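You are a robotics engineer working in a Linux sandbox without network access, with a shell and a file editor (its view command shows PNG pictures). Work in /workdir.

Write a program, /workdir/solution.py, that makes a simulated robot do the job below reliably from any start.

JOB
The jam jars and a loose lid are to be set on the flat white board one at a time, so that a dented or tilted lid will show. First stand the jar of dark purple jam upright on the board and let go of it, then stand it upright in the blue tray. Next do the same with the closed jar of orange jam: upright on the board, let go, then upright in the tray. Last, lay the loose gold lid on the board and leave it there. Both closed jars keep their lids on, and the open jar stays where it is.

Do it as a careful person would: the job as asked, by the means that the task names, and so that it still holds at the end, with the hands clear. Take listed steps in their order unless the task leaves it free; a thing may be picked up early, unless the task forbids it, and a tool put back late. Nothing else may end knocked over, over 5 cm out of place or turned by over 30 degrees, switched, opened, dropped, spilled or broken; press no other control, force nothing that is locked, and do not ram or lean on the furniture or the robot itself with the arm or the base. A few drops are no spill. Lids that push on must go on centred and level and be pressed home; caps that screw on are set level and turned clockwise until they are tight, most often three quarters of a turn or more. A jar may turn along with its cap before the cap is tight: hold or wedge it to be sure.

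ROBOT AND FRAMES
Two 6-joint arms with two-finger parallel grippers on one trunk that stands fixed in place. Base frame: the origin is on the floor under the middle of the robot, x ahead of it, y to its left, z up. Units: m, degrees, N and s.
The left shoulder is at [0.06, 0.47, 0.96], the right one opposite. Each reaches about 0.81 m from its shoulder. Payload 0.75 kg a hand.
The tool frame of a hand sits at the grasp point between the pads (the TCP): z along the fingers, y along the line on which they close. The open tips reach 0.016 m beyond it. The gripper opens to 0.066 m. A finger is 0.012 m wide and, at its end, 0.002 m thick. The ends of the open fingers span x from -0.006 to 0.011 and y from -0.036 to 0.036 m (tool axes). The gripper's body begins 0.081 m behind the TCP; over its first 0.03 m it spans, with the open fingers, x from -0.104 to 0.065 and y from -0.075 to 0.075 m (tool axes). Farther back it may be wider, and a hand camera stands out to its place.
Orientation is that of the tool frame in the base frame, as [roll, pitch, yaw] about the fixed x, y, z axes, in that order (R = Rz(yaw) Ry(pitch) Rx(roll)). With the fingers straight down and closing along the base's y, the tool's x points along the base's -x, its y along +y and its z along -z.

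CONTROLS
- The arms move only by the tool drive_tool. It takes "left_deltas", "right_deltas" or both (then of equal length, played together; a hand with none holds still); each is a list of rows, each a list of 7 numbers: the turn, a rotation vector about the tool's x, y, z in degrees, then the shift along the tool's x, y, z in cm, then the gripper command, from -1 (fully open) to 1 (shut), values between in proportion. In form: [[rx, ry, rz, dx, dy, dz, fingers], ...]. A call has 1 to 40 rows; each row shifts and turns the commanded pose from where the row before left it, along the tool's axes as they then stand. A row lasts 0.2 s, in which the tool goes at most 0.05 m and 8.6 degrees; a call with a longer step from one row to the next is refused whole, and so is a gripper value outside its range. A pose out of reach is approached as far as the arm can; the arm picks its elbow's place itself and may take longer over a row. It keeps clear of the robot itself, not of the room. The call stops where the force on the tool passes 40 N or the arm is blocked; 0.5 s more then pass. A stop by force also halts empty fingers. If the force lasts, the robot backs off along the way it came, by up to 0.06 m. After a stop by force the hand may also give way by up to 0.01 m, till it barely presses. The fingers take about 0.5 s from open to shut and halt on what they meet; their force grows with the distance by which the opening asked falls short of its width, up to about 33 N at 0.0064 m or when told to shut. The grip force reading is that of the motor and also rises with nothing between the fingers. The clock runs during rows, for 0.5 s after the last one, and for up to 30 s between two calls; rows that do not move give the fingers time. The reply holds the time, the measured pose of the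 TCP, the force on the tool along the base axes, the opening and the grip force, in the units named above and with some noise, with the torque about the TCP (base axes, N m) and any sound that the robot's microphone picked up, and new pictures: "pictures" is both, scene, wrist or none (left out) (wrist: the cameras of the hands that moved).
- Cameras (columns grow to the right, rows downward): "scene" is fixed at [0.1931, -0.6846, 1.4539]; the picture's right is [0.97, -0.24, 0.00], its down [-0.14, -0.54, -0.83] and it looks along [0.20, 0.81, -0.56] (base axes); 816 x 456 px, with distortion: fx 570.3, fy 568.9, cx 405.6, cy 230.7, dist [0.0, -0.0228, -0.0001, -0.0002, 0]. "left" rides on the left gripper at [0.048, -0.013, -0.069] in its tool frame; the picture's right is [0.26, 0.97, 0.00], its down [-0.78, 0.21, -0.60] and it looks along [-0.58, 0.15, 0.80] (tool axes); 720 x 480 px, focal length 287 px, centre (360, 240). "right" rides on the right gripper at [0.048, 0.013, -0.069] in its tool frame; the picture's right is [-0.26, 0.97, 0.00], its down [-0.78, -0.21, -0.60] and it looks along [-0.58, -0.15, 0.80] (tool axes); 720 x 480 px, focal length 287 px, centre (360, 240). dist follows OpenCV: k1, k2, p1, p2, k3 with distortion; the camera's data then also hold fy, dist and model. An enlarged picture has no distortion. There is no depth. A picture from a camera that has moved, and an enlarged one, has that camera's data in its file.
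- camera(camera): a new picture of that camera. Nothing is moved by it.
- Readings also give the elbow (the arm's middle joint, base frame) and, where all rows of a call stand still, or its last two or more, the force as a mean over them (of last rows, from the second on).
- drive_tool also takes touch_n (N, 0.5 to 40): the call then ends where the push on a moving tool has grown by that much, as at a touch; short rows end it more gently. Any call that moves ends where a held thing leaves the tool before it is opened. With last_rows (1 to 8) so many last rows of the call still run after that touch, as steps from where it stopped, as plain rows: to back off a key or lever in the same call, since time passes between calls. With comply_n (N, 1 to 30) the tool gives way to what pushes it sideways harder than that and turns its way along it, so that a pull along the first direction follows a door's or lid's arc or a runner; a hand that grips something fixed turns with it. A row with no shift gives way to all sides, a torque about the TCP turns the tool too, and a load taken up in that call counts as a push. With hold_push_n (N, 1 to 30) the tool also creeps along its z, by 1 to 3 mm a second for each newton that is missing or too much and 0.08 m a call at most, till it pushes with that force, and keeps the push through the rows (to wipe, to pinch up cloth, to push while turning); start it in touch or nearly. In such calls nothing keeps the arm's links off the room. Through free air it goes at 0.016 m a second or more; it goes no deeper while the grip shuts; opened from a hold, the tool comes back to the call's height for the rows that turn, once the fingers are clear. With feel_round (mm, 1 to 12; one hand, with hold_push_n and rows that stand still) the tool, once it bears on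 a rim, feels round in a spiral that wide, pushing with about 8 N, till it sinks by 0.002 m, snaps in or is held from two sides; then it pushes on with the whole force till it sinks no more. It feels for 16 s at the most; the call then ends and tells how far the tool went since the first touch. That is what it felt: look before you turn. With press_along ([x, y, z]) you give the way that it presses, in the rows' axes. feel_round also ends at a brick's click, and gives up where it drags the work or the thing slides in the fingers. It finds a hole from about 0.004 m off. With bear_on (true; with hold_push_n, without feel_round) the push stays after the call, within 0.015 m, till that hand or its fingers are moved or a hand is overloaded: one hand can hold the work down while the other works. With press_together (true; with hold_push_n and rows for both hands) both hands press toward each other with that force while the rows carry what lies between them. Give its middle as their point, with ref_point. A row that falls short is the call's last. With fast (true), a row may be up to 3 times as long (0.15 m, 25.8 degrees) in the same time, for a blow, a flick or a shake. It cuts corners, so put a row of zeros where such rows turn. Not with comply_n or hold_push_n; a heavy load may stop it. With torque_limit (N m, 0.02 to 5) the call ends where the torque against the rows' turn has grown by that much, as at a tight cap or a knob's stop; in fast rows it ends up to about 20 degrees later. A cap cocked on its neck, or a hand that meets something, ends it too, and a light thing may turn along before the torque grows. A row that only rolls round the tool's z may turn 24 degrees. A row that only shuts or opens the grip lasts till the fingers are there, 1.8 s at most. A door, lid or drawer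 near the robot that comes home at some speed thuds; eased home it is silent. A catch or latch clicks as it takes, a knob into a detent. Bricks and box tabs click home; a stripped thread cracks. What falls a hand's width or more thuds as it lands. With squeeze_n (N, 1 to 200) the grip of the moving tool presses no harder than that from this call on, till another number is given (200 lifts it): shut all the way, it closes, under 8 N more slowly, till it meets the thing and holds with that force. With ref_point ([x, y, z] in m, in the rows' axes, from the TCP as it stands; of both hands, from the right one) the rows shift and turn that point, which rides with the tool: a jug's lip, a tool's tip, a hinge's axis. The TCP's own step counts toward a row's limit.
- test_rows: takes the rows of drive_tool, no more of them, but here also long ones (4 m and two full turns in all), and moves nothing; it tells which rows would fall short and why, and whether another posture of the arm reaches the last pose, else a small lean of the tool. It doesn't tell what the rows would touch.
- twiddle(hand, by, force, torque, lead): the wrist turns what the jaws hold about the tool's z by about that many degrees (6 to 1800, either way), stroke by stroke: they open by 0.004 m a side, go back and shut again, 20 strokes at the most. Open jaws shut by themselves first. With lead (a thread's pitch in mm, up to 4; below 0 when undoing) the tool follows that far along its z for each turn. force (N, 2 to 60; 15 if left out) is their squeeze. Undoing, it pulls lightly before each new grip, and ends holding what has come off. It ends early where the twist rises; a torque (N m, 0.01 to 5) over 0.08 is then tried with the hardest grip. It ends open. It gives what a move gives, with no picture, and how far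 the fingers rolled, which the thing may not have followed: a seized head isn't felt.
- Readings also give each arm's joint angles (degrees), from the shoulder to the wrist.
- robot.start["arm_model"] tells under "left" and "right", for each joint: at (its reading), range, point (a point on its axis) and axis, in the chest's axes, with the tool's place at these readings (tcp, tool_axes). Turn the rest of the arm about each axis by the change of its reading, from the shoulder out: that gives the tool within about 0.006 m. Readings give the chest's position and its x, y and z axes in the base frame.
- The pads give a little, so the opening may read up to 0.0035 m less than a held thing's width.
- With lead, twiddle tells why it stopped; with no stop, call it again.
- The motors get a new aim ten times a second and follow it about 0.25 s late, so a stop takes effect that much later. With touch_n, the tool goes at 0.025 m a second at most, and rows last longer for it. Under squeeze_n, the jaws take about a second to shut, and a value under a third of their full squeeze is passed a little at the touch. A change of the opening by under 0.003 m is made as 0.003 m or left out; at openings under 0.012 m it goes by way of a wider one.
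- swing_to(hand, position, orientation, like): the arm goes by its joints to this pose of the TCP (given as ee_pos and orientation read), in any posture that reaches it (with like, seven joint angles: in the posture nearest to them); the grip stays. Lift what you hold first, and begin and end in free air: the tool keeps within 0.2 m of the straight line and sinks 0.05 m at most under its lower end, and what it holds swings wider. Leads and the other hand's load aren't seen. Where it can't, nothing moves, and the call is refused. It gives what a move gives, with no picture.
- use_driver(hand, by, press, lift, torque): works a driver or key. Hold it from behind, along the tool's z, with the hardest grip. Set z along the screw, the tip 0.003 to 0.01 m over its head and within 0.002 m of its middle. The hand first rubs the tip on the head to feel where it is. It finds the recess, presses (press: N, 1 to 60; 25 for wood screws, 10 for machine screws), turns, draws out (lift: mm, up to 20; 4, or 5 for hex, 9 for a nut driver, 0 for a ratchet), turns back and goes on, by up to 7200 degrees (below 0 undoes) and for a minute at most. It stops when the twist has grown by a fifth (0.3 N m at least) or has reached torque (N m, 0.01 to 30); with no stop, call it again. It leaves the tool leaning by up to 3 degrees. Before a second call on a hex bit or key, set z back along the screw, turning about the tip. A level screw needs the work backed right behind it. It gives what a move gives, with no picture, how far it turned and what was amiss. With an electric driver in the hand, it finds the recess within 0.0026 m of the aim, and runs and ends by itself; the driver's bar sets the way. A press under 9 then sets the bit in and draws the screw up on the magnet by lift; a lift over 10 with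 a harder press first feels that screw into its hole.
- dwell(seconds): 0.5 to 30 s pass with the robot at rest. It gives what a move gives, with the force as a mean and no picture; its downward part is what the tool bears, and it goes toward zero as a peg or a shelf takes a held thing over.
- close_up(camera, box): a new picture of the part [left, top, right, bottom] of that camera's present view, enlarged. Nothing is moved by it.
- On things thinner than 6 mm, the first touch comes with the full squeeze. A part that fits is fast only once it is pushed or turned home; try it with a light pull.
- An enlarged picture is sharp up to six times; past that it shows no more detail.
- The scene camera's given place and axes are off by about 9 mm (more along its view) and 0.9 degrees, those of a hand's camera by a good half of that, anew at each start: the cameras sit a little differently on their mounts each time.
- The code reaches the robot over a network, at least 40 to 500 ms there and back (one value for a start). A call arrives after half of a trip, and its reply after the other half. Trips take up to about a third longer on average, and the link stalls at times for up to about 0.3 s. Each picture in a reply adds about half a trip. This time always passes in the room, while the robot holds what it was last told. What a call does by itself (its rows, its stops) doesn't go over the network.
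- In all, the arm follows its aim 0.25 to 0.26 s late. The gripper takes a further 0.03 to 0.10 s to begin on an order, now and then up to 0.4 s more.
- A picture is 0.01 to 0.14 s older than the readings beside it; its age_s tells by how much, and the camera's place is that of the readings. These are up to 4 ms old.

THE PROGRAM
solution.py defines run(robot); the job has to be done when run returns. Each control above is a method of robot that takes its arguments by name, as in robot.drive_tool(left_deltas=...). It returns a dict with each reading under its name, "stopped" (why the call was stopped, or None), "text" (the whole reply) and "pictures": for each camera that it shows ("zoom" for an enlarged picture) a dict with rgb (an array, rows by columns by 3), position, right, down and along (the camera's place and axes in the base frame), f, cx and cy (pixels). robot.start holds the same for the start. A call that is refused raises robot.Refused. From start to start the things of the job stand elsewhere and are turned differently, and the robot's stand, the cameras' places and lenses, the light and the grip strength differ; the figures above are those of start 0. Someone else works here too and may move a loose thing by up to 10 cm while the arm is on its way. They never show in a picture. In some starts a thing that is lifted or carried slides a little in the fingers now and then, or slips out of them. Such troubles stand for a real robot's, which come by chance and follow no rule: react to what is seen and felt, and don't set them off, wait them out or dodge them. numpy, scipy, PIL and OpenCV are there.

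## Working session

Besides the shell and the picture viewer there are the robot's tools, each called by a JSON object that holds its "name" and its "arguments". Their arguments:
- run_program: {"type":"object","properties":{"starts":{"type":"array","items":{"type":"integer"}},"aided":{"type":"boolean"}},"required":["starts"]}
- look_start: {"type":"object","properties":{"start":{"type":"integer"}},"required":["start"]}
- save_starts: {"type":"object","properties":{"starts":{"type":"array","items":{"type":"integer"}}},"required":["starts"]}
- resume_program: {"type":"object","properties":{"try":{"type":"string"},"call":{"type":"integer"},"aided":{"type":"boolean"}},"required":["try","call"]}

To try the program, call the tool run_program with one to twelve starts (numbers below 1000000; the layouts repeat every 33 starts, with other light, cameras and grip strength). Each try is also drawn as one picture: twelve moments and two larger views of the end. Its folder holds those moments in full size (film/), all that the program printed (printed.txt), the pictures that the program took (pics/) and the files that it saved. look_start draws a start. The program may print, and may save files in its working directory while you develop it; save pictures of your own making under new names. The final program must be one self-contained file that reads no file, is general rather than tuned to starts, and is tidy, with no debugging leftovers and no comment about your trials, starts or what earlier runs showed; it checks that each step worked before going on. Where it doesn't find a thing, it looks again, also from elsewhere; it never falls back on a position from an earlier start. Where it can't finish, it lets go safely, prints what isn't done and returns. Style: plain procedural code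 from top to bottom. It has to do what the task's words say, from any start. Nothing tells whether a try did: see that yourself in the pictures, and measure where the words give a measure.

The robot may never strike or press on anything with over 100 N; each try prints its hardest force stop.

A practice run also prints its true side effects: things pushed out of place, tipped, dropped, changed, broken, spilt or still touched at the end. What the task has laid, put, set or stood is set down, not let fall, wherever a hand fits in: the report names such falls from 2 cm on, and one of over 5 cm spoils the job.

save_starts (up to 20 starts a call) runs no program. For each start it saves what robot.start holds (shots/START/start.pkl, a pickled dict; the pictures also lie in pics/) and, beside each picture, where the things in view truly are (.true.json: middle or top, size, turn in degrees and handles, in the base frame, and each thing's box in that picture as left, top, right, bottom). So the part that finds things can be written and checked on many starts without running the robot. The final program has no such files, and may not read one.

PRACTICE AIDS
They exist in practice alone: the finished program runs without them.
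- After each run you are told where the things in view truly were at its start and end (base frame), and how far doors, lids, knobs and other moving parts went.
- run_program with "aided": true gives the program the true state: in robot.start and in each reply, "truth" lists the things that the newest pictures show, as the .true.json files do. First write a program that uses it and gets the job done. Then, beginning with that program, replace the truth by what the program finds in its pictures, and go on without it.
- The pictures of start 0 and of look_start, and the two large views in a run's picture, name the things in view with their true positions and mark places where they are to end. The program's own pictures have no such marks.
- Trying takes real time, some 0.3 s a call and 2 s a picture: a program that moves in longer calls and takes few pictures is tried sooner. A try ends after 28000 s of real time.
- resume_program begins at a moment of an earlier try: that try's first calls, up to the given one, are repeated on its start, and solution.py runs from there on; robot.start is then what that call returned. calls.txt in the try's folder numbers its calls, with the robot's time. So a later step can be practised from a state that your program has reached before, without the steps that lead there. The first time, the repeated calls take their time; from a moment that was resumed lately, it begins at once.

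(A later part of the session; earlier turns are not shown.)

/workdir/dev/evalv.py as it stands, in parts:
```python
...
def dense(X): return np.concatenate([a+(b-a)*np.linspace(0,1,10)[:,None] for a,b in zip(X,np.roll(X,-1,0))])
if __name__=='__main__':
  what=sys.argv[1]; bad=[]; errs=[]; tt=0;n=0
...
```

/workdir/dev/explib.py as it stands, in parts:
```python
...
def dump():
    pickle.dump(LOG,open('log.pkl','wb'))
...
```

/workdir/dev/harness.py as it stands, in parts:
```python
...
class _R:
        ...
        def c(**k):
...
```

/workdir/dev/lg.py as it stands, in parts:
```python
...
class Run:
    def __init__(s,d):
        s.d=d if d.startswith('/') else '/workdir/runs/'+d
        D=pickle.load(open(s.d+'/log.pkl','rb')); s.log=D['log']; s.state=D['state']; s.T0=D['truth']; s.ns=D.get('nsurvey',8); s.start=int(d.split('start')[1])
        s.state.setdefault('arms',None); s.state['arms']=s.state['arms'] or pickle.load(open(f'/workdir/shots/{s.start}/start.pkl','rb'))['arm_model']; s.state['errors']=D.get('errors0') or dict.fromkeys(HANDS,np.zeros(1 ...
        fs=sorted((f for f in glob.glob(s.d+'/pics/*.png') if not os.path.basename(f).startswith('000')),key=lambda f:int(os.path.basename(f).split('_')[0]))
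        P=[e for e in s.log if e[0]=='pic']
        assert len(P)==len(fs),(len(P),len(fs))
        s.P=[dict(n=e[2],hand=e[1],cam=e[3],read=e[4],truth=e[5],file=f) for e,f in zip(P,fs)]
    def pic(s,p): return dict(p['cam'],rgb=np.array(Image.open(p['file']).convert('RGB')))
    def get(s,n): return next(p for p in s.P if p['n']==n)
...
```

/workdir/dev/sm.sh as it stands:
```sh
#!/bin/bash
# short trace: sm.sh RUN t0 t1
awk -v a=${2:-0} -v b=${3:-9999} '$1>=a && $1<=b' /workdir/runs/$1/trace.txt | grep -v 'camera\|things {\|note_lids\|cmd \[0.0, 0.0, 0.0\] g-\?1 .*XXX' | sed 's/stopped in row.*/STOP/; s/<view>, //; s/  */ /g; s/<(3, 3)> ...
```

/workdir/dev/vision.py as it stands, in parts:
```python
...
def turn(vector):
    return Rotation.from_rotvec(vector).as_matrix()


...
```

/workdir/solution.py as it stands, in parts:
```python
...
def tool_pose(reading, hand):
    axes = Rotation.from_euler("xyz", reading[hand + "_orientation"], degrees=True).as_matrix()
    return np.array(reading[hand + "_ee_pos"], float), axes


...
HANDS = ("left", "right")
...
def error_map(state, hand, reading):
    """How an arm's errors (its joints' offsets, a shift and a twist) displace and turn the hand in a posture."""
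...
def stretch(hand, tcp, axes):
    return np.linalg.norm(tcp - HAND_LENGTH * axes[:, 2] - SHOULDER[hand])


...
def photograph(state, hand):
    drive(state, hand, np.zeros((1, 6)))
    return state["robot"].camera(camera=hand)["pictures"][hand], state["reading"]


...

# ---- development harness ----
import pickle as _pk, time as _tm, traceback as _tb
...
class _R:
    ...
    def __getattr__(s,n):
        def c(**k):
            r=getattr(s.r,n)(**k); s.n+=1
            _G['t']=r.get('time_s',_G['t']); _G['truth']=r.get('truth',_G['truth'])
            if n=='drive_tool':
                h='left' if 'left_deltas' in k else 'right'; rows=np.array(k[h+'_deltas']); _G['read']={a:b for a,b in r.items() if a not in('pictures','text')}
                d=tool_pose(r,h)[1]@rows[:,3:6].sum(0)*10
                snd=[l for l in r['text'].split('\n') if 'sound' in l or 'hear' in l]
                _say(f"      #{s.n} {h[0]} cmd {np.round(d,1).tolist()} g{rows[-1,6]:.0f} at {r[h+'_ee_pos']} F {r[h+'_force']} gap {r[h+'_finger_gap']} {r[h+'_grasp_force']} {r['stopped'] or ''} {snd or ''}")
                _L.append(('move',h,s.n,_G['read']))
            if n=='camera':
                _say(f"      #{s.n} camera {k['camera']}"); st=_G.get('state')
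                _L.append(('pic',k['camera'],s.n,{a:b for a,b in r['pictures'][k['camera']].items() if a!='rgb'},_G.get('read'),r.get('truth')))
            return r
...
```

```bash
cd /workdir && dev/sm.sh 005_start2 158 196 | grep -v nearest; echo; dev/sm.sh 005_start2 283 284; dev/sm.sh 005_start2 308 326 | grep -v nearest
```

```text
158.9 #132 l cmd [32.0,5.8,-0.6] g1 at [0.5048,0.1066,0.9968] F [-16.1,11.7,-8.7] gap 0.0589 23.1 
159.8 #133 l cmd [0.0,0.0,0.0] g1 at [0.5052,0.1065,0.9965] F [-15.3,10.6,-7.8] gap 0.0589 23.0 
159.8 lid_in_hand (,left,purple,0.7854) -> [0.0005,-0.0,0.0066]
161.8 #135 l cmd [35.7,6.6,0.5] g1 at [0.5407,0.1112,0.9965] F [-18.0,11.8,-9.2] gap 0.0589 23.6 
162.7 #136 l cmd [0.0,0.0,0.0] g1 at [0.541,0.1111,0.9967] F [-16.1,11.5,-7.6] gap 0.0589 23.0 
162.7 lid_in_hand (,left,purple,0.7854) -> [0.0007,0.0,0.0155]
164.4 #138 l cmd [-4.7,4.6,6.8] g1 at [0.5395,0.1126,0.9939] F [11.9,-8.6,-4.9] gap 0.0589 22.7 
165.3 #139 l cmd [-3.2,3.1,9.6] g1 at [0.5367,0.116,0.9911] F [18.4,-14.0,-6.9] gap 0.0589 22.6 
166.3 #140 l cmd [-0.7,-0.0,12.4] g1 at [0.5348,0.1171,1.0025] F [15.6,-13.0,-6.2] gap 0.0589 23.0 
166.3 >> watch_goal (,right,tray,purple)
167.2 #141 r cmd [0.0,0.0,0.0] g-1 at [0.3532,-0.2228,1.1579] F [2.4,2.8,0.8] gap 0.0659 0.2 
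167.2 goal_in_view (,tray) -> True
167.2 watch_goal -> True
169.2 #143 l cmd [35.3,4.2,1.8] g1 at [0.5667,0.1225,1.0268] F [-18.3,12.2,-10.6] gap 0.0589 23.4 
170.5 #144 l cmd [3.1,-1.4,-23.5] g1 at [0.5723,0.1219,1.0031] F [-18.3,13.2,-10.2] gap 0.0589 22.9 
171.4 #145 l cmd [0.0,0.0,0.0] g1 at [0.5724,0.1218,1.0032] F [-15.6,10.1,-8.2] gap 0.0589 22.9 
171.4 lid_in_hand (,left,purple,0.7854) -> [0.0005,-0.0,0.0074]
173.2 #147 l cmd [2.3,-4.2,-5.7] g1 at [0.574,0.1181,0.9959] F [-17.3,13.9,-7.3] gap 0.0589 23.0 
174.7 #148 l cmd [34.7,5.0,2.0] g1 at [0.6085,0.12,0.9993] F [-23.0,13.9,-10.1] gap 0.0589 23.1 
175.5 #149 l cmd [0.0,0.0,0.0] g1 at [0.6088,0.12,0.9994] F [-21.5,13.0,-9.7] gap 0.0589 23.5 
175.5 lid_in_hand (,left,purple,0.7854) -> [0.0008,-0.0,0.0069]
177.9 #151 l cmd [34.2,8.8,-2.4] g1 at [0.6427,0.1292,0.9969] F [-26.9,14.5,-10.0] gap 0.0589 23.0 
178.8 #152 l cmd [0.0,0.0,0.0] g1 at [0.643,0.1291,0.997] F [-25.5,14.6,-9.8] gap 0.0589 23.4 
178.8 lid_in_hand (,left,purple,0.7854) -> [0.0008,0.0,0.0159]
180.4 #154 l cmd [-5.2,1.8,6.6] g1 at [0.6429,0.1302,0.9952] F [14.5,-7.1,-2.7] gap 0.0589 22.8 
181.3 #155 l cmd [-4.9,0.6,8.5] g1 at [0.6382,0.1315,0.983] F [27.5,-15.0,-4.6] gap 0.0589 22.7 
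182.6 #156 l cmd [-0.2,-0.6,20.6] g1 at [0.6372,0.1311,0.9818] F [-7.4,3.9,-3.3] gap 0.0589 22.6 STOP
182.6 !! carry Trouble('the left hand was stopped: STOP
182.6 >> recover (,purple)
182.6 >> lower (,left,[0.6373,0.1307,0.943],)
183.8 #157 l cmd [-0.0,0.0,-6.0] g1 at [0.6364,0.1316,0.977] F [0.6,-1.0,1.3] gap 0.0589 23.5 
184.9 #158 l cmd [0.6,-0.4,-6.0] g1 at [0.6369,0.1314,0.972] F [2.9,-2.1,1.7] gap 0.0589 23.1 
186.0 #159 l cmd [0.2,-0.2,-6.0] g1 at [0.6376,0.1309,0.965] F [3.3,-2.3,1.5] gap 0.0589 23.1 
187.2 #160 l cmd [-0.4,0.2,-6.0] g1 at [0.6372,0.1315,0.9582] F [4.8,-1.0,2.3] gap 0.0589 22.9 
188.3 #161 l cmd [-0.1,-0.3,-6.0] g1 at [0.6373,0.1314,0.954] F [3.4,-1.8,1.7] gap 0.0589 22.7 
189.4 #162 l cmd [-0.1,-0.2,-6.0] g1 at [0.6381,0.1309,0.9492] F [2.7,-1.8,2.7] gap 0.0589 22.7 
190.4 #163 l cmd [-0.8,0.2,-3.7] g1 at [0.6389,0.1306,0.9491] F [5.2,-2.7,5.2] gap 0.0589 23.3 
191.5 #164 l cmd [-1.4,0.4,-3.7] g1 at [0.6393,0.1302,0.9479] F [15.7,-9.4,7.8] gap 0.0589 22.3 
192.6 #165 l cmd [-1.8,0.7,-3.1] g1 at [0.6384,0.1306,0.9473] F [17.6,-9.4,9.2] gap 0.0589 22.9 
193.8 #166 l cmd [-1.0,0.4,-3.0] g1 at [0.6376,0.1311,0.947] F [17.4,-9.7,9.3] gap 0.0589 23.5 
194.9 #167 l cmd [-0.4,-0.0,-3.0] g1 at [0.6375,0.1311,0.9469] F [9.7,-4.9,9.8] gap 0.0589 23.2 
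194.9 lower -> None
194.9 TRUTH blu [0.639,0.129,0.895] t0 ; mel [0.445,0.1,0.847] t0 ; har [0.673,0.052,0.859] t0 ; apr [0.43,-0.086,0.891] t0 ; lid [0.44,-0.22,0.847] t0 ; lid [0.639,0.129,0.943] t0 ; lid [0.43,-0.086,0.939] t0 ; apr [0.557,-0.225,

283.1 #249 l cmd [0.0,0.0,0.0] g-1 at [0.5936,0.1552,0.9981] F [17.3,-9.9,-0.9] gap 0.0659 0.1 
283.1 nearest_lid ([0.6421,0.1281,0.944],0.0400) -> {centre:[0.641,0.1275,0.9454],axis:[-0.0116,0.0108,0.9999],fit:0.9722,seen:0.9722,kind:purple}
283.1 stands_on (,left,purple,tray) -> True
283.1 TRUTH blu [0.641,0.128,0.895] t0 ; mel [0.445,0.1,0.847] t0 ; har [0.668,0.054,0.859] t0 ; apr [0.43,-0.086,0.891] t0 ; lid [0.44,-0.22,0.847] t0 ; lid [0.641,0.128,0.943] t0 ; lid [0.43,-0.086,0.939] t0 ; apr [0.557,-0.225,
283.1 transfer -> None
283.1 >> transfer (,orange,board)
283.1 plan_transfer (,orange,board) -> {hand:left,tilt:0.6981,heading:-0.9880}
283.1 >> watch_goal (,right,board)
309.1 #275 l cmd [0.3,-0.6,29.5] g1 at [0.4273,-0.0821,0.9565] F [-13.4,20.9,-9.2] gap 0.0597 23.2 
310.4 #276 l cmd [1.2,-0.9,15.6] g1 at [0.4285,-0.083,0.958] F [7.6,-9.9,-4.7] gap 0.0593 22.8 
311.3 #277 l cmd [0.1,0.1,14.1] g1 at [0.4277,-0.084,0.9583] F [12.0,-18.6,-8.1] gap 0.0593 23.6 
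312.2 #278 l cmd [0.9,1.0,13.8] g1 at [0.4274,-0.0839,0.9585] F [13.7,-22.4,-12.1] gap 0.0593 22.8 
313.1 #279 l cmd [0.0,0.0,0.0] g1 at [0.4275,-0.0842,0.9593] F [13.0,-20.2,-13.5] gap 0.0593 22.4 
313.1 lid_in_hand (,left,orange,0.6981) -> [0.0009,-0.0,0.0066]
314.8 #281 l cmd [4.8,39.2,14.1] g1 at [0.4269,-0.0783,0.9486] F [-13.2,19.7,-9.3] gap 0.0593 21.9 STOP
314.8 !! carry Trouble('the left hand was stopped: STOP
314.8 >> recover (,orange)
314.8 >> lower (,left,[0.4268,-0.0787,0.939],)
315.9 #282 l cmd [0.0,-0.1,-5.9] g1 at [0.4277,-0.08,0.9499] F [-2.7,4.1,-0.9] gap 0.0593 22.2 
317.0 #283 l cmd [-0.6,1.3,-6.0] g1 at [0.4277,-0.0798,0.9449] F [4.0,-4.9,1.4] gap 0.0593 22.5 
318.1 #284 l cmd [-0.6,1.2,-4.0] g1 at [0.428,-0.0802,0.943] F [11.4,-17.0,7.0] gap 0.0593 22.2 
319.2 #285 l cmd [-0.9,1.5,-3.1] g1 at [0.4279,-0.0795,0.9427] F [11.4,-16.9,7.2] gap 0.0593 22.3 
320.3 #286 l cmd [-0.8,0.9,-3.0] g1 at [0.4275,-0.079,0.9429] F [13.0,-16.1,8.4] gap 0.0593 22.5 
321.4 #287 l cmd [-0.5,0.5,-3.0] g1 at [0.4272,-0.0786,0.9427] F [11.0,-16.0,9.1] gap 0.0593 21.4 
322.4 #288 l cmd [-0.3,0.2,-3.0] g1 at [0.4271,-0.0785,0.9427] F [11.2,-14.0,10.6] gap 0.0593 21.8 
323.6 #289 l cmd [-0.2,0.1,-3.0] g1 at [0.4272,-0.0783,0.9426] F [10.3,-14.1,11.2] gap 0.0593 21.6 
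323.6 lower -> None
323.6 TRUTH blu [0.641,0.128,0.895] t0 ; mel [0.445,0.1,0.847] t0 ; har [0.668,0.054,0.859] t0 ; apr [0.428,-0.082,0.891] t1 ; lid [0.44,-0.22,0.847] t0 ; lid [0.428,-0.082,0.939] t1 ; apr [0.557,-0.225,0.891] t0 ; lid [0.641,0.12
325.8 #290 l cmd [0.0,0.0,0.0] g-1 at [0.4271,-0.0784,0.9427] F [0.7,-0.1,0.3] gap 0.0659 0.1 
```

```bash
cd /workdir && ls -l --time-style=full-iso runs/004_start1/{solution.py,trace.txt} | awk '{print $7,$9}'; cat > /tmp/e.py <<'EOF'
import sys,time; sys.path.insert(0,'/workdir/dev')
from lg import *
np.set_printoptions(linewidth=200,suppress=True)
for run in ('005_start2','005_start1','005_start0'):
  R=Run(run)
  for h in HANDS:
    M=[e for e in R.log if e[0]=='move' and e[1]==h]
    Q=np.array([e[3][h+'_joint angles'] for e in M])[:,[0,1,3,4,5,6]]
    T=np.array([error_map(R.state,h,e[3])[:,[0,1,3,4,5,6]].T@np.r_[e[3][h+'_force'],e[3][h+'_moment']] for e in M])
    held=np.array([e[3][h+'_finger_gap']<0.064 for e in M]); dQ=np.diff(Q,axis=0,prepend=Q[:1])
    print(run,h)
    for j in range(6):
        print('  j',j,*[f"{nm} {np.percentile(T[m,j],[10,50,90]).round(2) if m.sum()>2 else ''}" for nm,m in(('+',(dQ[:,j]>0.5)&~held),('-',(dQ[:,j]<-0.5)&~held),('held+',(dQ[:,j]>0.5)&held),('held-',(dQ[:,j]<-0.5)&held))])
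    if run=='005_start2' and h=='left':
        for e,q,t in zip(M,Q,T):
            if 270<=e[2]<=290 or 148<=e[2]<=160: print(e[2],q,t.round(2),round(stretch(h,*tool_pose(e[3],h)),3))
EOF
python3 /tmp/e.py
```

```text
20:49:01.810218337 runs/004_start1/solution.py
21:14:04.863751078 runs/004_start1/trace.txt
005_start2 left
  j 0 + [-0.57 -0.06  0.19] - [-0.    0.29  0.64] held+ [-0.71 -0.63 -0.36] held- [0.34 0.7  0.77]
  j 1 + [-2.7   1.07  1.99] - [-0.41  0.81  4.59] held+ [3.13 4.07 5.52] held- [-0.11  4.76  7.17]
  j 2 + [-5.31 -4.26  2.14] - [3.38 4.91 6.04] held+ [-7.79 -3.17 -0.28] held- [5.   8.01 8.9 ]
  j 3 + [-0.13  0.    0.18] - [-0.13  0.04  0.31] held+ [-0.06  0.03  0.06] held- [-0.02  0.02  0.07]
  j 4 + [-1.79  1.56  3.63] - [-2.24  2.09  3.8 ] held+ [1.43 3.84 5.18] held- [-3.78 -1.57 -0.26]
  j 5 + [-0.05  0.01  0.06] - [-0.06 -0.03  0.03] held+ [-0.01  0.03  0.09] held- [-0.07 -0.    0.04]
148 [32.6 32.7 65.  -0.2 37.5 -0.8] [0.47 5.1  8.87 0.17 4.79 0.03] 0.541
149 [32.6 32.7 64.9 -0.3 37.5 -0.8] [0.4  4.9  8.38 0.17 4.5  0.06] 0.541
151 [30.3 39.1 53.9  0.  42.5 -0.3] [ 0.73  5.23  8.84  0.15  5.36 -0.01] 0.564
152 [30.3 39.2 53.7  0.  42.6 -0.3] [ 0.2   5.1   8.51 -0.03  5.13 -0.06] 0.565
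154 [30.3 39.2 53.9 -0.3 42.7 -0.3] [-0.81  2.   -1.77 -0.09 -2.32  0.07] 0.564
155 [30.5 39.1 55.7 -0.6 42.6  0.1] [-0.65  4.02 -3.17 -0.06 -3.76  0.05] 0.561
156 [30.5 39.1 55.9 -0.5 42.4  0.1] [0.29 1.6  2.46 0.14 1.25 0.04] 0.56
157 [30.5 39.1 56.7 -0.6 41.9  0.1] [ 0.37 -0.36 -0.25  0.1   0.17  0.01] 0.559
158 [30.5 39.4 57.2 -0.6 41.   0.1] [ 0.27 -0.6  -0.89  0.1  -0.26  0.01] 0.557
159 [30.5 39.8 57.8 -0.6 40.   0.1] [ 0.22 -0.48 -0.89  0.1  -0.29  0.03] 0.556
160 [30.5 40.  58.8 -0.6 39.   0.1] [-1.02 -1.04 -1.38 -0.16 -0.49  0.  ] 0.554
271 [56.3 40.7 59.4  0.7 40.1 -1.3] [0.35 1.07 4.2  0.18 2.93 0.09] 0.553
272 [56.3 40.7 59.4  0.6 40.1 -1.3] [-0.23  0.19  2.97  0.06  2.3   0.1 ] 0.553
274 [56.2 40.9 58.9  0.5 40.4 -1.1] [-0.64  0.75  3.96  0.07  2.9   0.12] 0.554
275 [56.4 41.1 55.3  0.  45.7 -0.8] [-0.24  5.76  8.17 -0.01  4.6   0.01] 0.562
276 [56.4 41.1 55.2 -0.3 45.3 -0.7] [-0.55  3.58  0.11 -0.07 -0.88  0.02] 0.562
277 [56.4 41.1 55.2  0.  45.1 -0.7] [ 0.22  5.19 -0.91 -0.08 -2.6  -0.09] 0.562
278 [56.4 41.  55.2  0.1 45.2 -0.7] [ 0.61  7.72 -0.12  0.05 -2.88 -0.03] 0.562
279 [56.4 41.  55.2  0.1 45.2 -0.7] [ 0.21  8.55  0.79 -0.02 -2.46 -0.03] 0.562
281 [56.2 40.9 56.8  0.2 45.1 -0.9] [ 0.03  6.32  8.53 -0.02  4.81 -0.02] 0.558
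282 [56.2 40.9 56.7  0.2 44.5 -0.9] [-0.01  1.15  1.86 -0.04  1.39 -0.02] 0.559
283 [56.2 40.9 57.8  0.2 43.3 -0.9] [-0.37 -0.54 -1.39 -0.13 -0.69 -0.05] 0.557
284 [56.2 40.9 58.3  0.2 42.2 -0.9] [-0.04 -4.39 -6.54 -0.02 -3.48 -0.  ] 0.555
285 [56.2 40.5 59.3  0.2 41.2 -0.9] [ 0.   -4.66 -6.79 -0.07 -3.62 -0.08] 0.553
286 [56.2 40.1 60.3  0.2 40.3 -0.9] [-1.19 -5.6  -7.53 -0.22 -3.94 -0.02] 0.551
287 [56.2 39.8 60.9  0.2 39.6 -0.9] [-0.11 -5.97 -7.54  0.09 -3.78  0.04] 0.55
288 [56.2 39.6 61.4  0.2 39.2 -0.9] [-0.97 -6.78 -7.71 -0.09 -3.57  0.04] 0.549
289 [56.1 39.5 61.7  0.2 38.7 -0.9] [-0.4  -7.14 -7.87 -0.01 -3.55  0.01] 0.548
290 [56.2 39.5 61.7  0.3 38.7 -0.9] [-0.35 -0.13 -0.15 -0.1  -0.04 -0.02] 0.548
005_start2 right
  j 0 + [-0.58 -0.38  0.03] - [0.18 0.57 0.67] held+  held- 
  j 1 + [1.14 1.85 3.56] - [-0.99 -0.52  0.23] held+  held- 
  j 2 + [-4.9  -4.47 -3.37] - [5.03 5.76 7.46] held+  held- 
  j 3 + [-0.24  0.23  0.4 ] - [-0.3  -0.04  0.26] held+  held- 
  j 4 + [-3.01  1.03  5.08] - [-2.59 -1.13  3.38] held+  held- 
  j 5 + [-0.03 -0.01  0.04] - [-0.05 -0.02  0.01] held+  held- 
005_start1 left
  j 0 + [-0.5  -0.34 -0.22] - [-0.13  0.37  0.53] held+ [-0.4  -0.32 -0.18] held- [-0.33  0.38  0.61]
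  j 1 + [-1.82  0.62  1.26] - [-0.74  0.28  4.05] held+ [2.48 4.03 5.37] held- [1.6  5.97 7.59]
  j 2 + [-5.4  -4.08 -2.41] - [3.14 4.68 5.11] held+ [-2.6  -1.96 -1.59] held- [5.75 7.98 9.01]
  j 3 + [0.03 0.09 0.22] - [-0.19 -0.04  0.09] held+ [0.01 0.05 0.11] held- [-0.06  0.05  0.08]
  j 4 + [-3.15 -0.15  1.73] - [-2.27 -0.16  2.82] held+ [1.05 3.78 5.01] held- [-1.86 -1.03 -0.35]
  j 5 + [-0.04 -0.    0.06] - [-0.04 -0.02  0.01] held+ [-0.05  0.02  0.03] held- [-0.06 -0.05 -0.  ]
005_start1 right
  j 0 + [-1.14 -0.27  0.4 ] - [-0.46  0.42  1.57] held+ [-0.7  -0.11  0.08] held- 
  j 1 + [-2.33  0.26  1.37] - [-1.51  0.57  2.9 ] held+ [0.47 1.24 4.34] held- [3.74 4.   6.67]
  j 2 + [-5.11 -3.74 -1.91] - [2.38 3.92 4.75] held+ [-6.03 -1.45 -1.12] held- [4.09 5.37 8.12]
  j 3 + [-0.82  0.01  0.24] - [-0.11 -0.02  0.52] held+  held- [-0.18 -0.06 -0.01]
  j 4 + [-2.74  1.92  2.52] - [-2.11 -0.59  2.34] held+ [0.76 2.4  3.96] held- [-2.32 -0.7   0.08]
  j 5 + [-0.08  0.01  0.03] - [-0.04 -0.    0.05] held+ [-0.    0.04  0.08] held- [-0.04  0.03  0.08]
005_start0 left
  j 0 + [-0.73 -0.15  0.3 ] - [0.21 0.51 1.4 ] held+ [-0.55 -0.52 -0.14] held- [-0.18  0.18  0.61]
  j 1 + [0.36 1.11 1.52] - [-0.67  0.07  3.93] held+ [2.91 4.53 5.99] held- [5.42 6.4  7.94]
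  j 2 + [-5.66 -4.78 -3.07] - [2.79 4.83 5.73] held+ [-2.43 -1.96 -1.48] held- [5.36 8.47 9.71]
  j 3 + [-0.8  -0.03  0.13] - [-0.31 -0.03  0.23] held+  held- 
  j 4 + [-3.44  0.54  2.2 ] - [-3.04  0.37  3.23] held+ [1.32 4.46 5.73] held- [-1.56 -0.89 -0.41]
  j 5 + [-0.04  0.01  0.05] - [-0.06 -0.01  0.03] held+  held- 
005_start0 right
  j 0 + [-0.34 -0.13  0.29] - [0.16 0.35 0.57] held+ [-0.84 -0.45 -0.02] held- 
  j 1 + [-2.46 -0.09  1.29] - [-1.    0.33  3.85] held+ [0.4  1.15 4.82] held- [3.35 4.11 4.49]
  j 2 + [-5.24 -3.84 -1.8 ] - [2.56 4.06 5.71] held+ [-3.42 -2.29 -1.22] held- [4.16 5.06 8.15]
  j 3 + [-0.23  0.01  0.12] - [-0.07  0.03  0.07] held+ [-0.1  -0.07  0.02] held- [-0.11 -0.05  0.  ]
  j 4 + [-2.26  0.29  3.6 ] - [-2.78 -0.7   2.91] held+ [0.87 2.36 4.16] held- [-1.82 -1.06 -0.35]
  j 5 + [-0.07  0.04  0.09] - [-0.1  -0.05 -0.  ] held+ [-0.01  0.04  0.08] held- [-0.09 -0.06 -0.04]
```

```bash
cd /workdir
cat > dev/replay.py <<'EOF'
import sys; sys.path.insert(0,'/workdir/dev')
from lg import *
class End(BaseException): pass
def replay(name):
    R=Run(name); src=open(R.d+'/solution.py').read(); src=src[:src.index('# ---- development')]
    g={}; exec(compile(src,'sol','exec'),g)
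    st=pickle.load(open(f'/workdir/shots/{R.start}/start.pkl','rb'))
    for h in HANDS: st['pictures'][h]=dict(st['pictures'][h],rgb=np.array(Image.open(f'{R.d}/pics/000_{h}.png').convert('RGB')))
    it=iter(R.log); out=[]
    class F:
        start=st
        class Refused(Exception): pass
        def drive_tool(s,**k):
            e=next(it); h='left' if 'left_deltas' in k else 'right'
            if e[0]!='move' or e[1]!=h: print('diverged',e[:3]); raise End
            out.append((h,e[2],np.array(k[h+'_deltas']),e[3])); return e[3]
        def camera(s,camera):
            e=next(it)
            if e[0]!='pic': print('diverged',e[:3]); raise End
            return {'pictures':{camera:R.pic(R.get(e[2]))}}
    try: g['run'](F())
    except End: pass
    pickle.dump(out,open(R.d+'/rows.pkl','wb'))
if __name__=='__main__': replay(sys.argv[1])
EOF
(python3 dev/replay.py 005_start0 | cut -c1-80 & python3 dev/replay.py 005_start1 | cut -c1-80; wait; python3 dev/replay.py 005_start2 | cut -c1-60); ls -la runs/005*/rows.pkl
```

```text
Done.
Trying again: the loose lid is not where it belongs
Done.
Trying again: the left hand was stopped: stopped in row 3 (l
Trying again: the left hand was stopped: stopped in row 2 (l
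Trying again: the left hand was stopped: stopped in row 2 (l
Trying again: the left hand was stopped: stopped in row 2 (l
Trying again: the left hand was stopped: stopped in row 2 (l
Trying again: the left hand was stopped: stopped in row 1 (l
Trying again: the left hand was stopped: stopped in row 1 (l
Trying again: the left hand was stopped: stopped in row 3 (l
Stopped: the orange lid could not be brought to the board. N
-rw-r--r-- 1 agent agent  759513 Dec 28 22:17 runs/005_start0/rows.pkl
-rw-r--r-- 1 agent agent  902325 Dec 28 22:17 runs/005_start1/rows.pkl
-rw-r--r-- 1 agent agent 1158575 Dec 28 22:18 runs/005_start2/rows.pkl
```

```bash
cd /workdir && cat > dev/lag.py <<'EOF'
import sys; sys.path.insert(0,'/workdir/dev')
from lg import *
np.set_printoptions(linewidth=220,suppress=True)
JJ=[0,1,3,4,5,6]
def fk(model,q):
    P=np.vstack([model['point'],model['tcp']]); A=np.array(model['axis'],float); T=np.array(model['tool_axes']).T
    for k,a in enumerate(np.radians(np.subtract(q,model['at']))):
        S=turn(A[k]*a); P[k+1:]=(P[k+1:]-P[k])@S.T+P[k]; A[k+1:]=A[k+1:]@S.T; T=S@T
    return P[-1]+[0,0,.9602],T,np.c_[np.cross(A,P[-1]-P[:-1]),A].T
def lags(run):
    R=Run(run); st=pickle.load(open(f'/workdir/shots/{R.start}/start.pkl','rb')); rows=pickle.load(open(R.d+'/rows.pkl','rb')); out={}
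    for h in HANDS:
        m=st['arm_model'][h]; p,T=tool_pose(st,h); L=[]; q0=np.array(st[h+'_joint angles'])
        for hh,n,rw,rd in rows:
            if hh!=h: continue
            for r in rw: p=p+T@r[3:6]/100; T=T@turn(np.radians(r[:3]))
            if rd['stopped']: p,T=tool_pose(rd,h)
            q=np.array(rd[h+'_joint angles']); p0,T0,_=fk(m,q); pm,Tm=tool_pose(rd,h); c=q.copy()
            for it in range(8):
                pc,Tc,J=fk(m,c); e=np.r_[p-(pc+pm-p0),Rotation.from_matrix(T@(Tm@T0.T@Tc).T).as_rotvec()]
                c[JJ]+=np.degrees(np.linalg.solve(J[:,JJ].T@J[:,JJ]+1e-7*np.eye(6),J[:,JJ].T@e))
            L.append(np.r_[n,rd[h+'_finger_gap']<0.064,(c-q)[JJ],(q-q0)[JJ],q[JJ],rd[h+'_force'],np.linalg.norm(pm-p0)*1000,stretch(h,pm,Tm)]); q0=q
        out[h]=np.array(L)
    return out
if __name__=='__main__':
  for run in sys.argv[1:]:
    for h,L in lags(run).items():
        print(run,h,'fk err',L[:,23].max().round(1)); held=L[:,1]>0
        for j in range(6):
            dq=L[:,8+j]; print('  j',j,*[f"{nm} {np.percentile(L[m,2+j],[10,50,90]).round(1) if m.sum()>2 else ''}" for nm,m in(('+',(dq>0.45)&~held),('-',(dq<-0.45)&~held),('held+',(dq>0.45)&held),('held-',(dq<-0.45)&held))])
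EOF
python3 dev/lag.py 005_start0 005_start1 005_start2
```

```text
005_start0 left fk err 1.1
  j 0 + [0.  0.2 0.3] - [-0.1  0.2  0.6] held+ [-0.   0.1  0.2] held- [-0.2 -0.1  0. ]
  j 1 + [0.6 0.8 0.9] - [-1.9 -1.1 -0. ] held+ [-0.3  0.   0.4] held- [-2.6 -2.  -1.5]
  j 2 + [-0.   0.4  0.8] - [-1.  -0.7 -0.3] held+ [0.2 0.5 0.7] held- [-1.1 -0.8 -0.5]
  j 3 + [-0.5 -0.3 -0.1] - [-0.5 -0.3  0.1] held+  held- 
  j 4 + [-0.3  0.1  0.5] - [-0.5 -0.3  0.1] held+ [-0.5 -0.3 -0.1] held- [-1.  -0.8 -0.7]
  j 5 + [-0.1  0.1  0.6] - [-0.1  0.1  0.5] held+ [-0.1  0.1  0.9] held- [-0.2 -0.1  0.2]
005_start0 right fk err 1.1
  j 0 + [0.1 0.4 0.7] - [-0.1 -0.1  0.3] held+ [-0.   0.1  0.3] held- 
  j 1 + [0.5 0.6 0.9] - [-1.9 -1.2 -0.5] held+ [-0.1  0.5  0.7] held- [-2.8 -2.6 -1.2]
  j 2 + [-0.3  0.3  0.7] - [-0.9 -0.5 -0.4] held+ [-0.1  0.3  0.7] held- [-1.  -0.5 -0.3]
  j 3 + [-3.2 -0.5  0. ] - [-3.5 -0.7 -0.3] held+ [-1.5 -0.6 -0.1] held- [-1.6 -0.8 -0.2]
  j 4 + [-0.2  0.3  0.6] - [-0.6 -0.3  0.2] held+ [-0.2  0.   0.3] held- [-0.6 -0.5 -0.4]
  j 5 + [0.2 0.7 3.2] - [-0.3  0.1  2.6] held+ [0.1 0.5 1.2] held- [-0.2  0.5  1.3]
005_start1 left fk err 1.3
  j 0 + [-0.2  0.1  0.4] - [-0.4  0.   0.4] held+ [0.2 0.4 0.6] held- [-0.1 -0.   0.1]
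  j 1 + [0.7 0.8 1.1] - [-1.9 -1.   0. ] held+ [-0.2  0.2  0.4] held- [-1.9 -1.8 -0.8]
  j 2 + [0.  0.2 0.8] - [-1.1 -0.7 -0.5] held+ [0.  0.2 0.4] held- [-1.4 -1.1 -0.7]
  j 3 + [-0.3  0.1  0.6] - [-0.6 -0.2  0.5] held+ [-0.8 -0.4 -0.1] held- [-0.9 -0.1  0.4]
  j 4 + [-0.3  0.2  0.7] - [-0.7 -0.4 -0. ] held+ [-0.4 -0.2  0.4] held- [-0.9 -0.7 -0.3]
  j 5 + [-0.5 -0.   0.6] - [-0.7 -0.1  0.6] held+ [-0.3  0.1  0.4] held- [0.1 0.4 0.7]
005_start1 right fk err 1.2
  j 0 + [-0.4  0.5  0.9] - [-0.6  0.2  0.7] held+ [-0.   0.1  0.2] held- 
  j 1 + [0.7 0.9 1.2] - [-1.9 -0.9  0.9] held+ [0.2 0.5 0.9] held- [-2.1 -1.2 -1.1]
  j 2 + [-0.2  0.3  0.8] - [-1.  -0.7 -0.4] held+ [-0.2 -0.2  0.5] held- [-1.1 -0.6 -0.3]
  j 3 + [-0.9 -0.4  0.7] - [-1.1 -0.3  0.4] held+  held- [-0.8 -0.2  0.1]
  j 4 + [-0.1  0.2  0.6] - [-0.7 -0.3 -0. ] held+ [-0.3  0.2  0.4] held- [-0.5 -0.3 -0.1]
  j 5 + [-0.2  0.4  1.1] - [-0.7  0.2  0.8] held+ [-0.4 -0.2  0.5] held- [-0.4  0.2  0.7]
005_start2 left fk err 1.4
  j 0 + [-0.8 -0.   0.9] - [-1.1 -0.   0.6] held+ [-0.1 -0.   0.1] held- [-0.4 -0.3 -0.2]
  j 1 + [0.  0.9 1.8] - [-1.8 -1.3  0.5] held+ [-0.9 -0.6 -0.2] held- [-3.1 -1.3  0.6]
  j 2 + [-1.4  0.3  0.9] - [-1.3 -0.5  0.1] held+ [0.  0.8 1.8] held- [-1.5 -1.1  0.1]
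  j 3 + [-0.2  0.4  1.8] - [-0.6  0.2  2.1] held+ [0.2 1.7 2.3] held- [0.  1.5 2.2]
  j 4 + [-0.1  0.5  1.7] - [-0.5 -0.   0.4] held+ [-0.2  0.   0.5] held- [-0.8 -0.4  0. ]
  j 5 + [-1.1 -0.   0.4] - [-1.1 -0.3  0. ] held+ [-1.6 -0.9 -0.2] held- [-0.8 -0.6  0. ]
005_start2 right fk err 0.9
  j 0 + [0.3 1.  1.2] - [0.1 1.1 1.9] held+  held- 
  j 1 + [0.5 1.2 2.4] - [-1.2 -0.4  0.9] held+  held- 
  j 2 + [-0.1  0.4  1. ] - [-1.3 -0.7 -0.2] held+  held- 
  j 3 + [-1.5 -1.  -0.1] - [-1.2 -0.7 -0.1] held+  held- 
  j 4 + [-0.4  0.2  0.5] - [-1.1 -0.4 -0.1] held+  held- 
  j 5 + [0.2 0.8 1.6] - [0.1 0.7 1.7] held+  held- 
```

```bash
cd /workdir && cat > /tmp/e.py <<'EOF'
import sys; sys.path.insert(0,'/workdir/dev')
from lag import *
for run in ('005_start0','005_start1','005_start2'):
    for h,L in lags(run).items():
        F=np.linalg.norm(L[:,20:23],axis=1); s=L[:,24]; held=L[:,1]>0
        print(run,h[0],' '.join(f"{a:.2f}:"+'/'.join(f"{F[m].max():.0f}" if m.any() else '-' for m in ((s>a)&(s<=a+.02)&~held,(s>a)&(s<=a+.02)&held)) for a in np.arange(.40,.59,.02)))
        if run[-1]=='2' and h=='left':
            for l in L:
                if 272<=l[0]<=281 or 147<=l[0]<=156: print(int(l[0]),l[2:8].round(1),l[8:14].round(1),l[20:23])
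EOF
python3 /tmp/e.py; grep -h 'plan_transfer' runs/005_start[01]/trace.txt | cut -c1-110 | awk 'NR%2==0'; dev/sm.sh 005_start0 335 378 | grep -v 'nearest\|0.0,0.0,0.0\] g1' | cut -c1-200
```

```text
005_start0 l 0.40:15/19 0.42:18/21 0.44:18/17 0.46:19/23 0.48:18/24 0.50:24/26 0.52:24/28 0.54:12/33 0.56:-/- 0.58:-/-
005_start0 r 0.40:12/- 0.42:14/16 0.44:15/17 0.46:19/24 0.48:20/19 0.50:20/24 0.52:24/16 0.54:24/28 0.56:24/- 0.58:-/-
005_start1 l 0.40:17/20 0.42:15/21 0.44:17/22 0.46:-/22 0.48:19/24 0.50:23/26 0.52:25/28 0.54:19/32 0.56:-/34 0.58:-/-
005_start1 r 0.40:13/17 0.42:15/19 0.44:14/20 0.46:19/21 0.48:20/- 0.50:23/23 0.52:23/27 0.54:9/- 0.56:26/- 0.58:-/-
005_start2 l 0.40:15/18 0.42:14/18 0.44:19/21 0.46:19/22 0.48:19/24 0.50:22/25 0.52:26/31 0.54:26/39 0.56:-/34 0.58:-/-
147 [-0.2 -0.9 -1.5  1.8 -0.2 -1.1] [ 0.3  1.2 -0.8 -0.5  0.   0.8] [-17.3  13.9  -7.3]
148 [-0.4 -0.9 -1.3  1.7 -0.1 -0.4] [-1.9  5.6 -9.6  0.5  3.5 -1.2] [-23.   13.9 -10.1]
149 [-0.3 -0.9 -1.3  1.5 -0.  -0.2] [ 0.   0.  -0.1 -0.1  0.   0. ] [-21.5  13.   -9.7]
151 [-0.2 -0.5 -2.   1.1  0.2 -0. ] [ -2.3   6.4 -11.    0.3   5.    0.5] [-26.9  14.5 -10. ]
152 [-0.1 -0.6 -1.9  0.9  0.1  0.1] [ 0.   0.1 -0.2  0.   0.1  0. ] [-25.5  14.6  -9.8]
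154 [ 0.  -2.4 -0.   0.9 -0.5  0.2] [ 0.   0.   0.2 -0.3  0.1  0. ] [14.5 -7.1 -2.7]
155 [ 0.  -4.1  0.1  1.1 -0.9 -0.2] [ 0.2 -0.1  1.8 -0.3 -0.1  0.4] [ 27.5 -15.   -4.6]
156 [ 0. -0.  0. -0.  0.  0.] [ 0.   0.   0.2  0.1 -0.2  0. ] [-7.4  3.9 -3.3]
272 [ 0.1  0.6 -0.3  1.   0.1 -0.2] [ 0.   0.   0.  -0.1  0.   0. ] [-7.7 12.1  0.3]
274 [ 0.1  0.4  0.1  0.9 -0.  -0.3] [-0.1  0.2 -0.5 -0.1  0.3  0.2] [-9.  15.3 -0.5]
275 [ 0.  -0.8 -0.1  0.9 -0.4 -0.2] [ 0.2  0.2 -3.6 -0.5  5.3  0.3] [-13.4  20.9  -9.2]
276 [-0.  -2.  -0.2  1.2 -0.3 -0.3] [ 0.   0.  -0.1 -0.3 -0.4  0.1] [ 7.6 -9.9 -4.7]
277 [-0.1 -3.1 -0.4  1.   0.  -0.2] [ 0.   0.   0.   0.3 -0.2  0. ] [ 12.  -18.6  -8.1]
278 [-0.2 -4.2 -0.5  0.8  0.2 -0.2] [ 0.  -0.1  0.   0.1  0.1  0. ] [ 13.7 -22.4 -12.1]
279 [-0.2 -4.3 -0.2  0.8  0.  -0.3] [0. 0. 0. 0. 0. 0.] [ 13.  -20.2 -13.5]
281 [ 0. -0.  0. -0. -0.  0.] [-0.2 -0.1  1.6  0.1 -0.1 -0.2] [-13.2  19.7  -9.3]
005_start2 r 0.40:16/- 0.42:16/- 0.44:-/- 0.46:-/- 0.48:19/- 0.50:-/- 0.52:-/- 0.54:26/- 0.56:29/- 0.58:-/-
70.8    plan_transfer (, purple, board) -> {hand:left, tilt:0.5236, heading:-0.7522}
123.0    plan_transfer (, purple, tray) -> {hand:left, tilt:0.5236, heading:-0.9144}
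184.8    plan_transfer (, orange, board) -> {hand:right, tilt:0.5236, heading:0.6698}
246.2    plan_transfer (, orange, tray) -> {hand:left, tilt:0.6109, heading:-0.9137}
309.6    plan_transfer (, loose, board) -> {hand:right, tilt:0.5236, heading:0.6537}
69.6    plan_transfer (, purple, board) -> {hand:left, tilt:0.5236, heading:-0.5503}
123.0    plan_transfer (, purple, tray) -> {hand:left, tilt:0.6981, heading:-0.9279}
195.2    plan_transfer (, orange, board) -> {hand:right, tilt:0.6109, heading:0.8706}
251.3    plan_transfer (, orange, tray) -> {hand:left, tilt:0.6109, heading:-0.9230}
312.7    plan_transfer (, loose, board) -> {hand:right, tilt:0.5236, heading:0.6436}
405.7    plan_transfer (, loose, board) -> {hand:left, tilt:0.5236, heading:-0.9582}
336.5 #339 r cmd [-3.6,44.0,-2.1] g1 at [0.3831,-0.1448,0.888] F [-9.0,-10.2,0.5] gap 0.0598 12.7 
337.3 lid_in_hand (,right,loose,0.5236) -> [0.0052,-0.0,0.0117]
339.1 #342 r cmd [-1.2,34.8,1.1] g1 at [0.3832,-0.1091,0.8886] F [-9.4,-11.6,0.2] gap 0.0598 12.9 
339.9 lid_in_hand (,right,loose,0.5236) -> [0.0053,-0.0,0.0114]
341.9 #345 r cmd [-2.7,45.7,0.4] g1 at [0.3824,-0.0632,0.8891] F [-8.4,-13.2,-0.9] gap 0.0598 13.3 
342.7 lid_in_hand (,right,loose,0.5236) -> [0.0051,-0.0,0.0119]
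342.7 >> watch_goal (,left,board,loose)
344.7 #348 l cmd [-78.8,-66.8,27.4] g-1 at [0.2237,0.2558,1.1503] F [1.6,-1.1,-9.7] gap 0.066 0.1 
345.5 #349 l cmd [0.7,4.4,7.7] g-1 at [0.224,0.2601,1.1581] F [3.5,-0.7,-10.1] gap 0.066 0.0 
346.3 #350 l cmd [0.0,0.0,0.0] g-1 at [0.2241,0.26,1.1593] F [1.3,-0.1,-8.9] gap 0.066 0.0 
346.3 goal_in_view (,board) -> True
346.3 watch_goal -> True
349.4 #352 r cmd [-2.2,33.1,-0.1] g1 at [0.3807,-0.0302,0.8892] F [-9.8,-13.4,-0.3] gap 0.0598 12.8 
350.1 lid_in_hand (,right,loose,0.5236) -> [0.0049,-0.0,0.0127]
352.1 #355 r cmd [-1.3,45.1,-0.1] g1 at [0.3804,0.015,0.888] F [-9.1,-16.2,0.8] gap 0.0598 13.5 
352.9 lid_in_hand (,right,loose,0.5236) -> [0.0051,-0.0,0.0119]
354.7 #358 r cmd [-1.8,35.1,1.2] g1 at [0.3793,0.0505,0.8899] F [-10.5,-17.4,-0.4] gap 0.0598 12.8 
355.5 lid_in_hand (,right,loose,0.5236) -> [0.005,-0.0,0.0119]
355.5 carry -> ([0.3824,0.0478,0.8754],)
355.5 TRUTH blu [0.58,0.146,0.895] t0 ; mel [0.38,0.05,0.847] t0 ; har [0.575,0.097,0.859] t0 ; apr [0.518,0.044,0.895] t0 ; lid [0.382,0.054,0.877] t1 ; lid [0.518,0.044,0.943] t0 ; lid [0.58,0.146,0
355.5 >> lower (,right,[0.3824,0.0478,0.8754],)
356.9 #361 r cmd [-0.2,-0.7,-6.0] g1 at [0.3796,0.052,0.886] F [-2.8,-3.0,4.2] gap 0.0598 13.0 
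357.9 #362 r cmd [-0.4,-1.3,-5.5] g1 at [0.3798,0.0519,0.8828] F [2.3,4.2,6.7] gap 0.0598 12.9 
358.9 #363 r cmd [-0.7,-1.3,-3.9] g1 at [0.3787,0.0501,0.8777] F [2.6,4.7,6.2] gap 0.0598 12.7 
359.9 #364 r cmd [-0.0,0.0,-3.0] g1 at [0.3785,0.05,0.8757] F [1.0,4.2,5.6] gap 0.0598 12.9 
360.9 #365 r cmd [0.0,0.0,-3.0] g1 at [0.379,0.0504,0.8746] F [-0.8,-0.1,7.0] gap 0.0598 12.7 
361.9 #366 r cmd [0.0,0.0,-3.0] g1 at [0.3793,0.0509,0.8747] F [0.7,0.9,9.8] gap 0.0598 13.4 
362.9 #367 r cmd [0.0,0.0,-3.0] g1 at [0.3799,0.0517,0.8744] F [1.7,2.1,10.8] gap 0.0598 13.5 
362.9 lower -> None
362.9 TRUTH blu [0.58,0.146,0.895] t0 ; mel [0.38,0.05,0.847] t0 ; har [0.575,0.097,0.859] t0 ; apr [0.518,0.044,0.895] t0 ; lid [0.383,0.055,0.863] t0 ; lid [0.518,0.044,0.943] t0 ; lid [0.58,0.146,0
365.1 #368 r cmd [0.0,0.0,0.0] g-1 at [0.3798,0.052,0.8745] F [-1.7,-4.6,-1.0] gap 0.066 0.0 
366.5 #369 r cmd [-10.2,-16.5,20.6] g-1 at [0.3687,0.0334,0.8724] F [10.0,17.0,-0.4] gap 0.066 0.0 
367.9 #370 r cmd [0.7,1.6,22.1] g-1 at [0.3681,0.0319,0.8853] F [10.4,16.0,-2.5] gap 0.066 0.1 
369.3 #371 r cmd [-14.9,-23.4,38.6] g-1 at [0.3548,0.0106,0.9272] F [9.5,16.1,-3.3] gap 0.066 0.0 
370.1 #372 r cmd [0.0,0.0,0.0] g-1 at [0.3547,0.0104,0.9274] F [9.1,16.5,-3.2] gap 0.066 0.0 
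370.1 stands_on (,right,loose,board) -> True
370.1 TRUTH blu [0.58,0.146,0.895] t0 ; mel [0.371,0.036,0.847] t0 ; har [0.575,0.097,0.859] t0 ; apr [0.518,0.044,0.895] t0 ; lid [0.374,0.04,0.862] t0 ; lid [0.518,0.044,0.943] t0 ; lid [0.58,0.146,
370.1 transfer -> None
372.9 #374 l cmd [30.8,55.6,23.3] g-1 at [0.2684,0.3056,1.1891] F [-8.6,6.4,-14.8] gap 0.066 0.0 
374.3 #375 r cmd [0.6,1.0,112.4] g-1 at [0.3526,0.0076,1.0338] F [0.0,-0.2,-7.5] gap 0.066 0.1 
376.9 #376 r cmd [-170.5,-222.7,202.4] g-1 at [0.2661,-0.3009,1.1933] F [0.2,0.2,-9.9] gap 0.066 0.0 
377.7 #377 r cmd [6.9,1.1,-2.8] g-1 at [0.2686,-0.3042,1.196] F [-4.8,-7.8,-13.0] gap 0.066 0.1 
377.7 cpu 48
```

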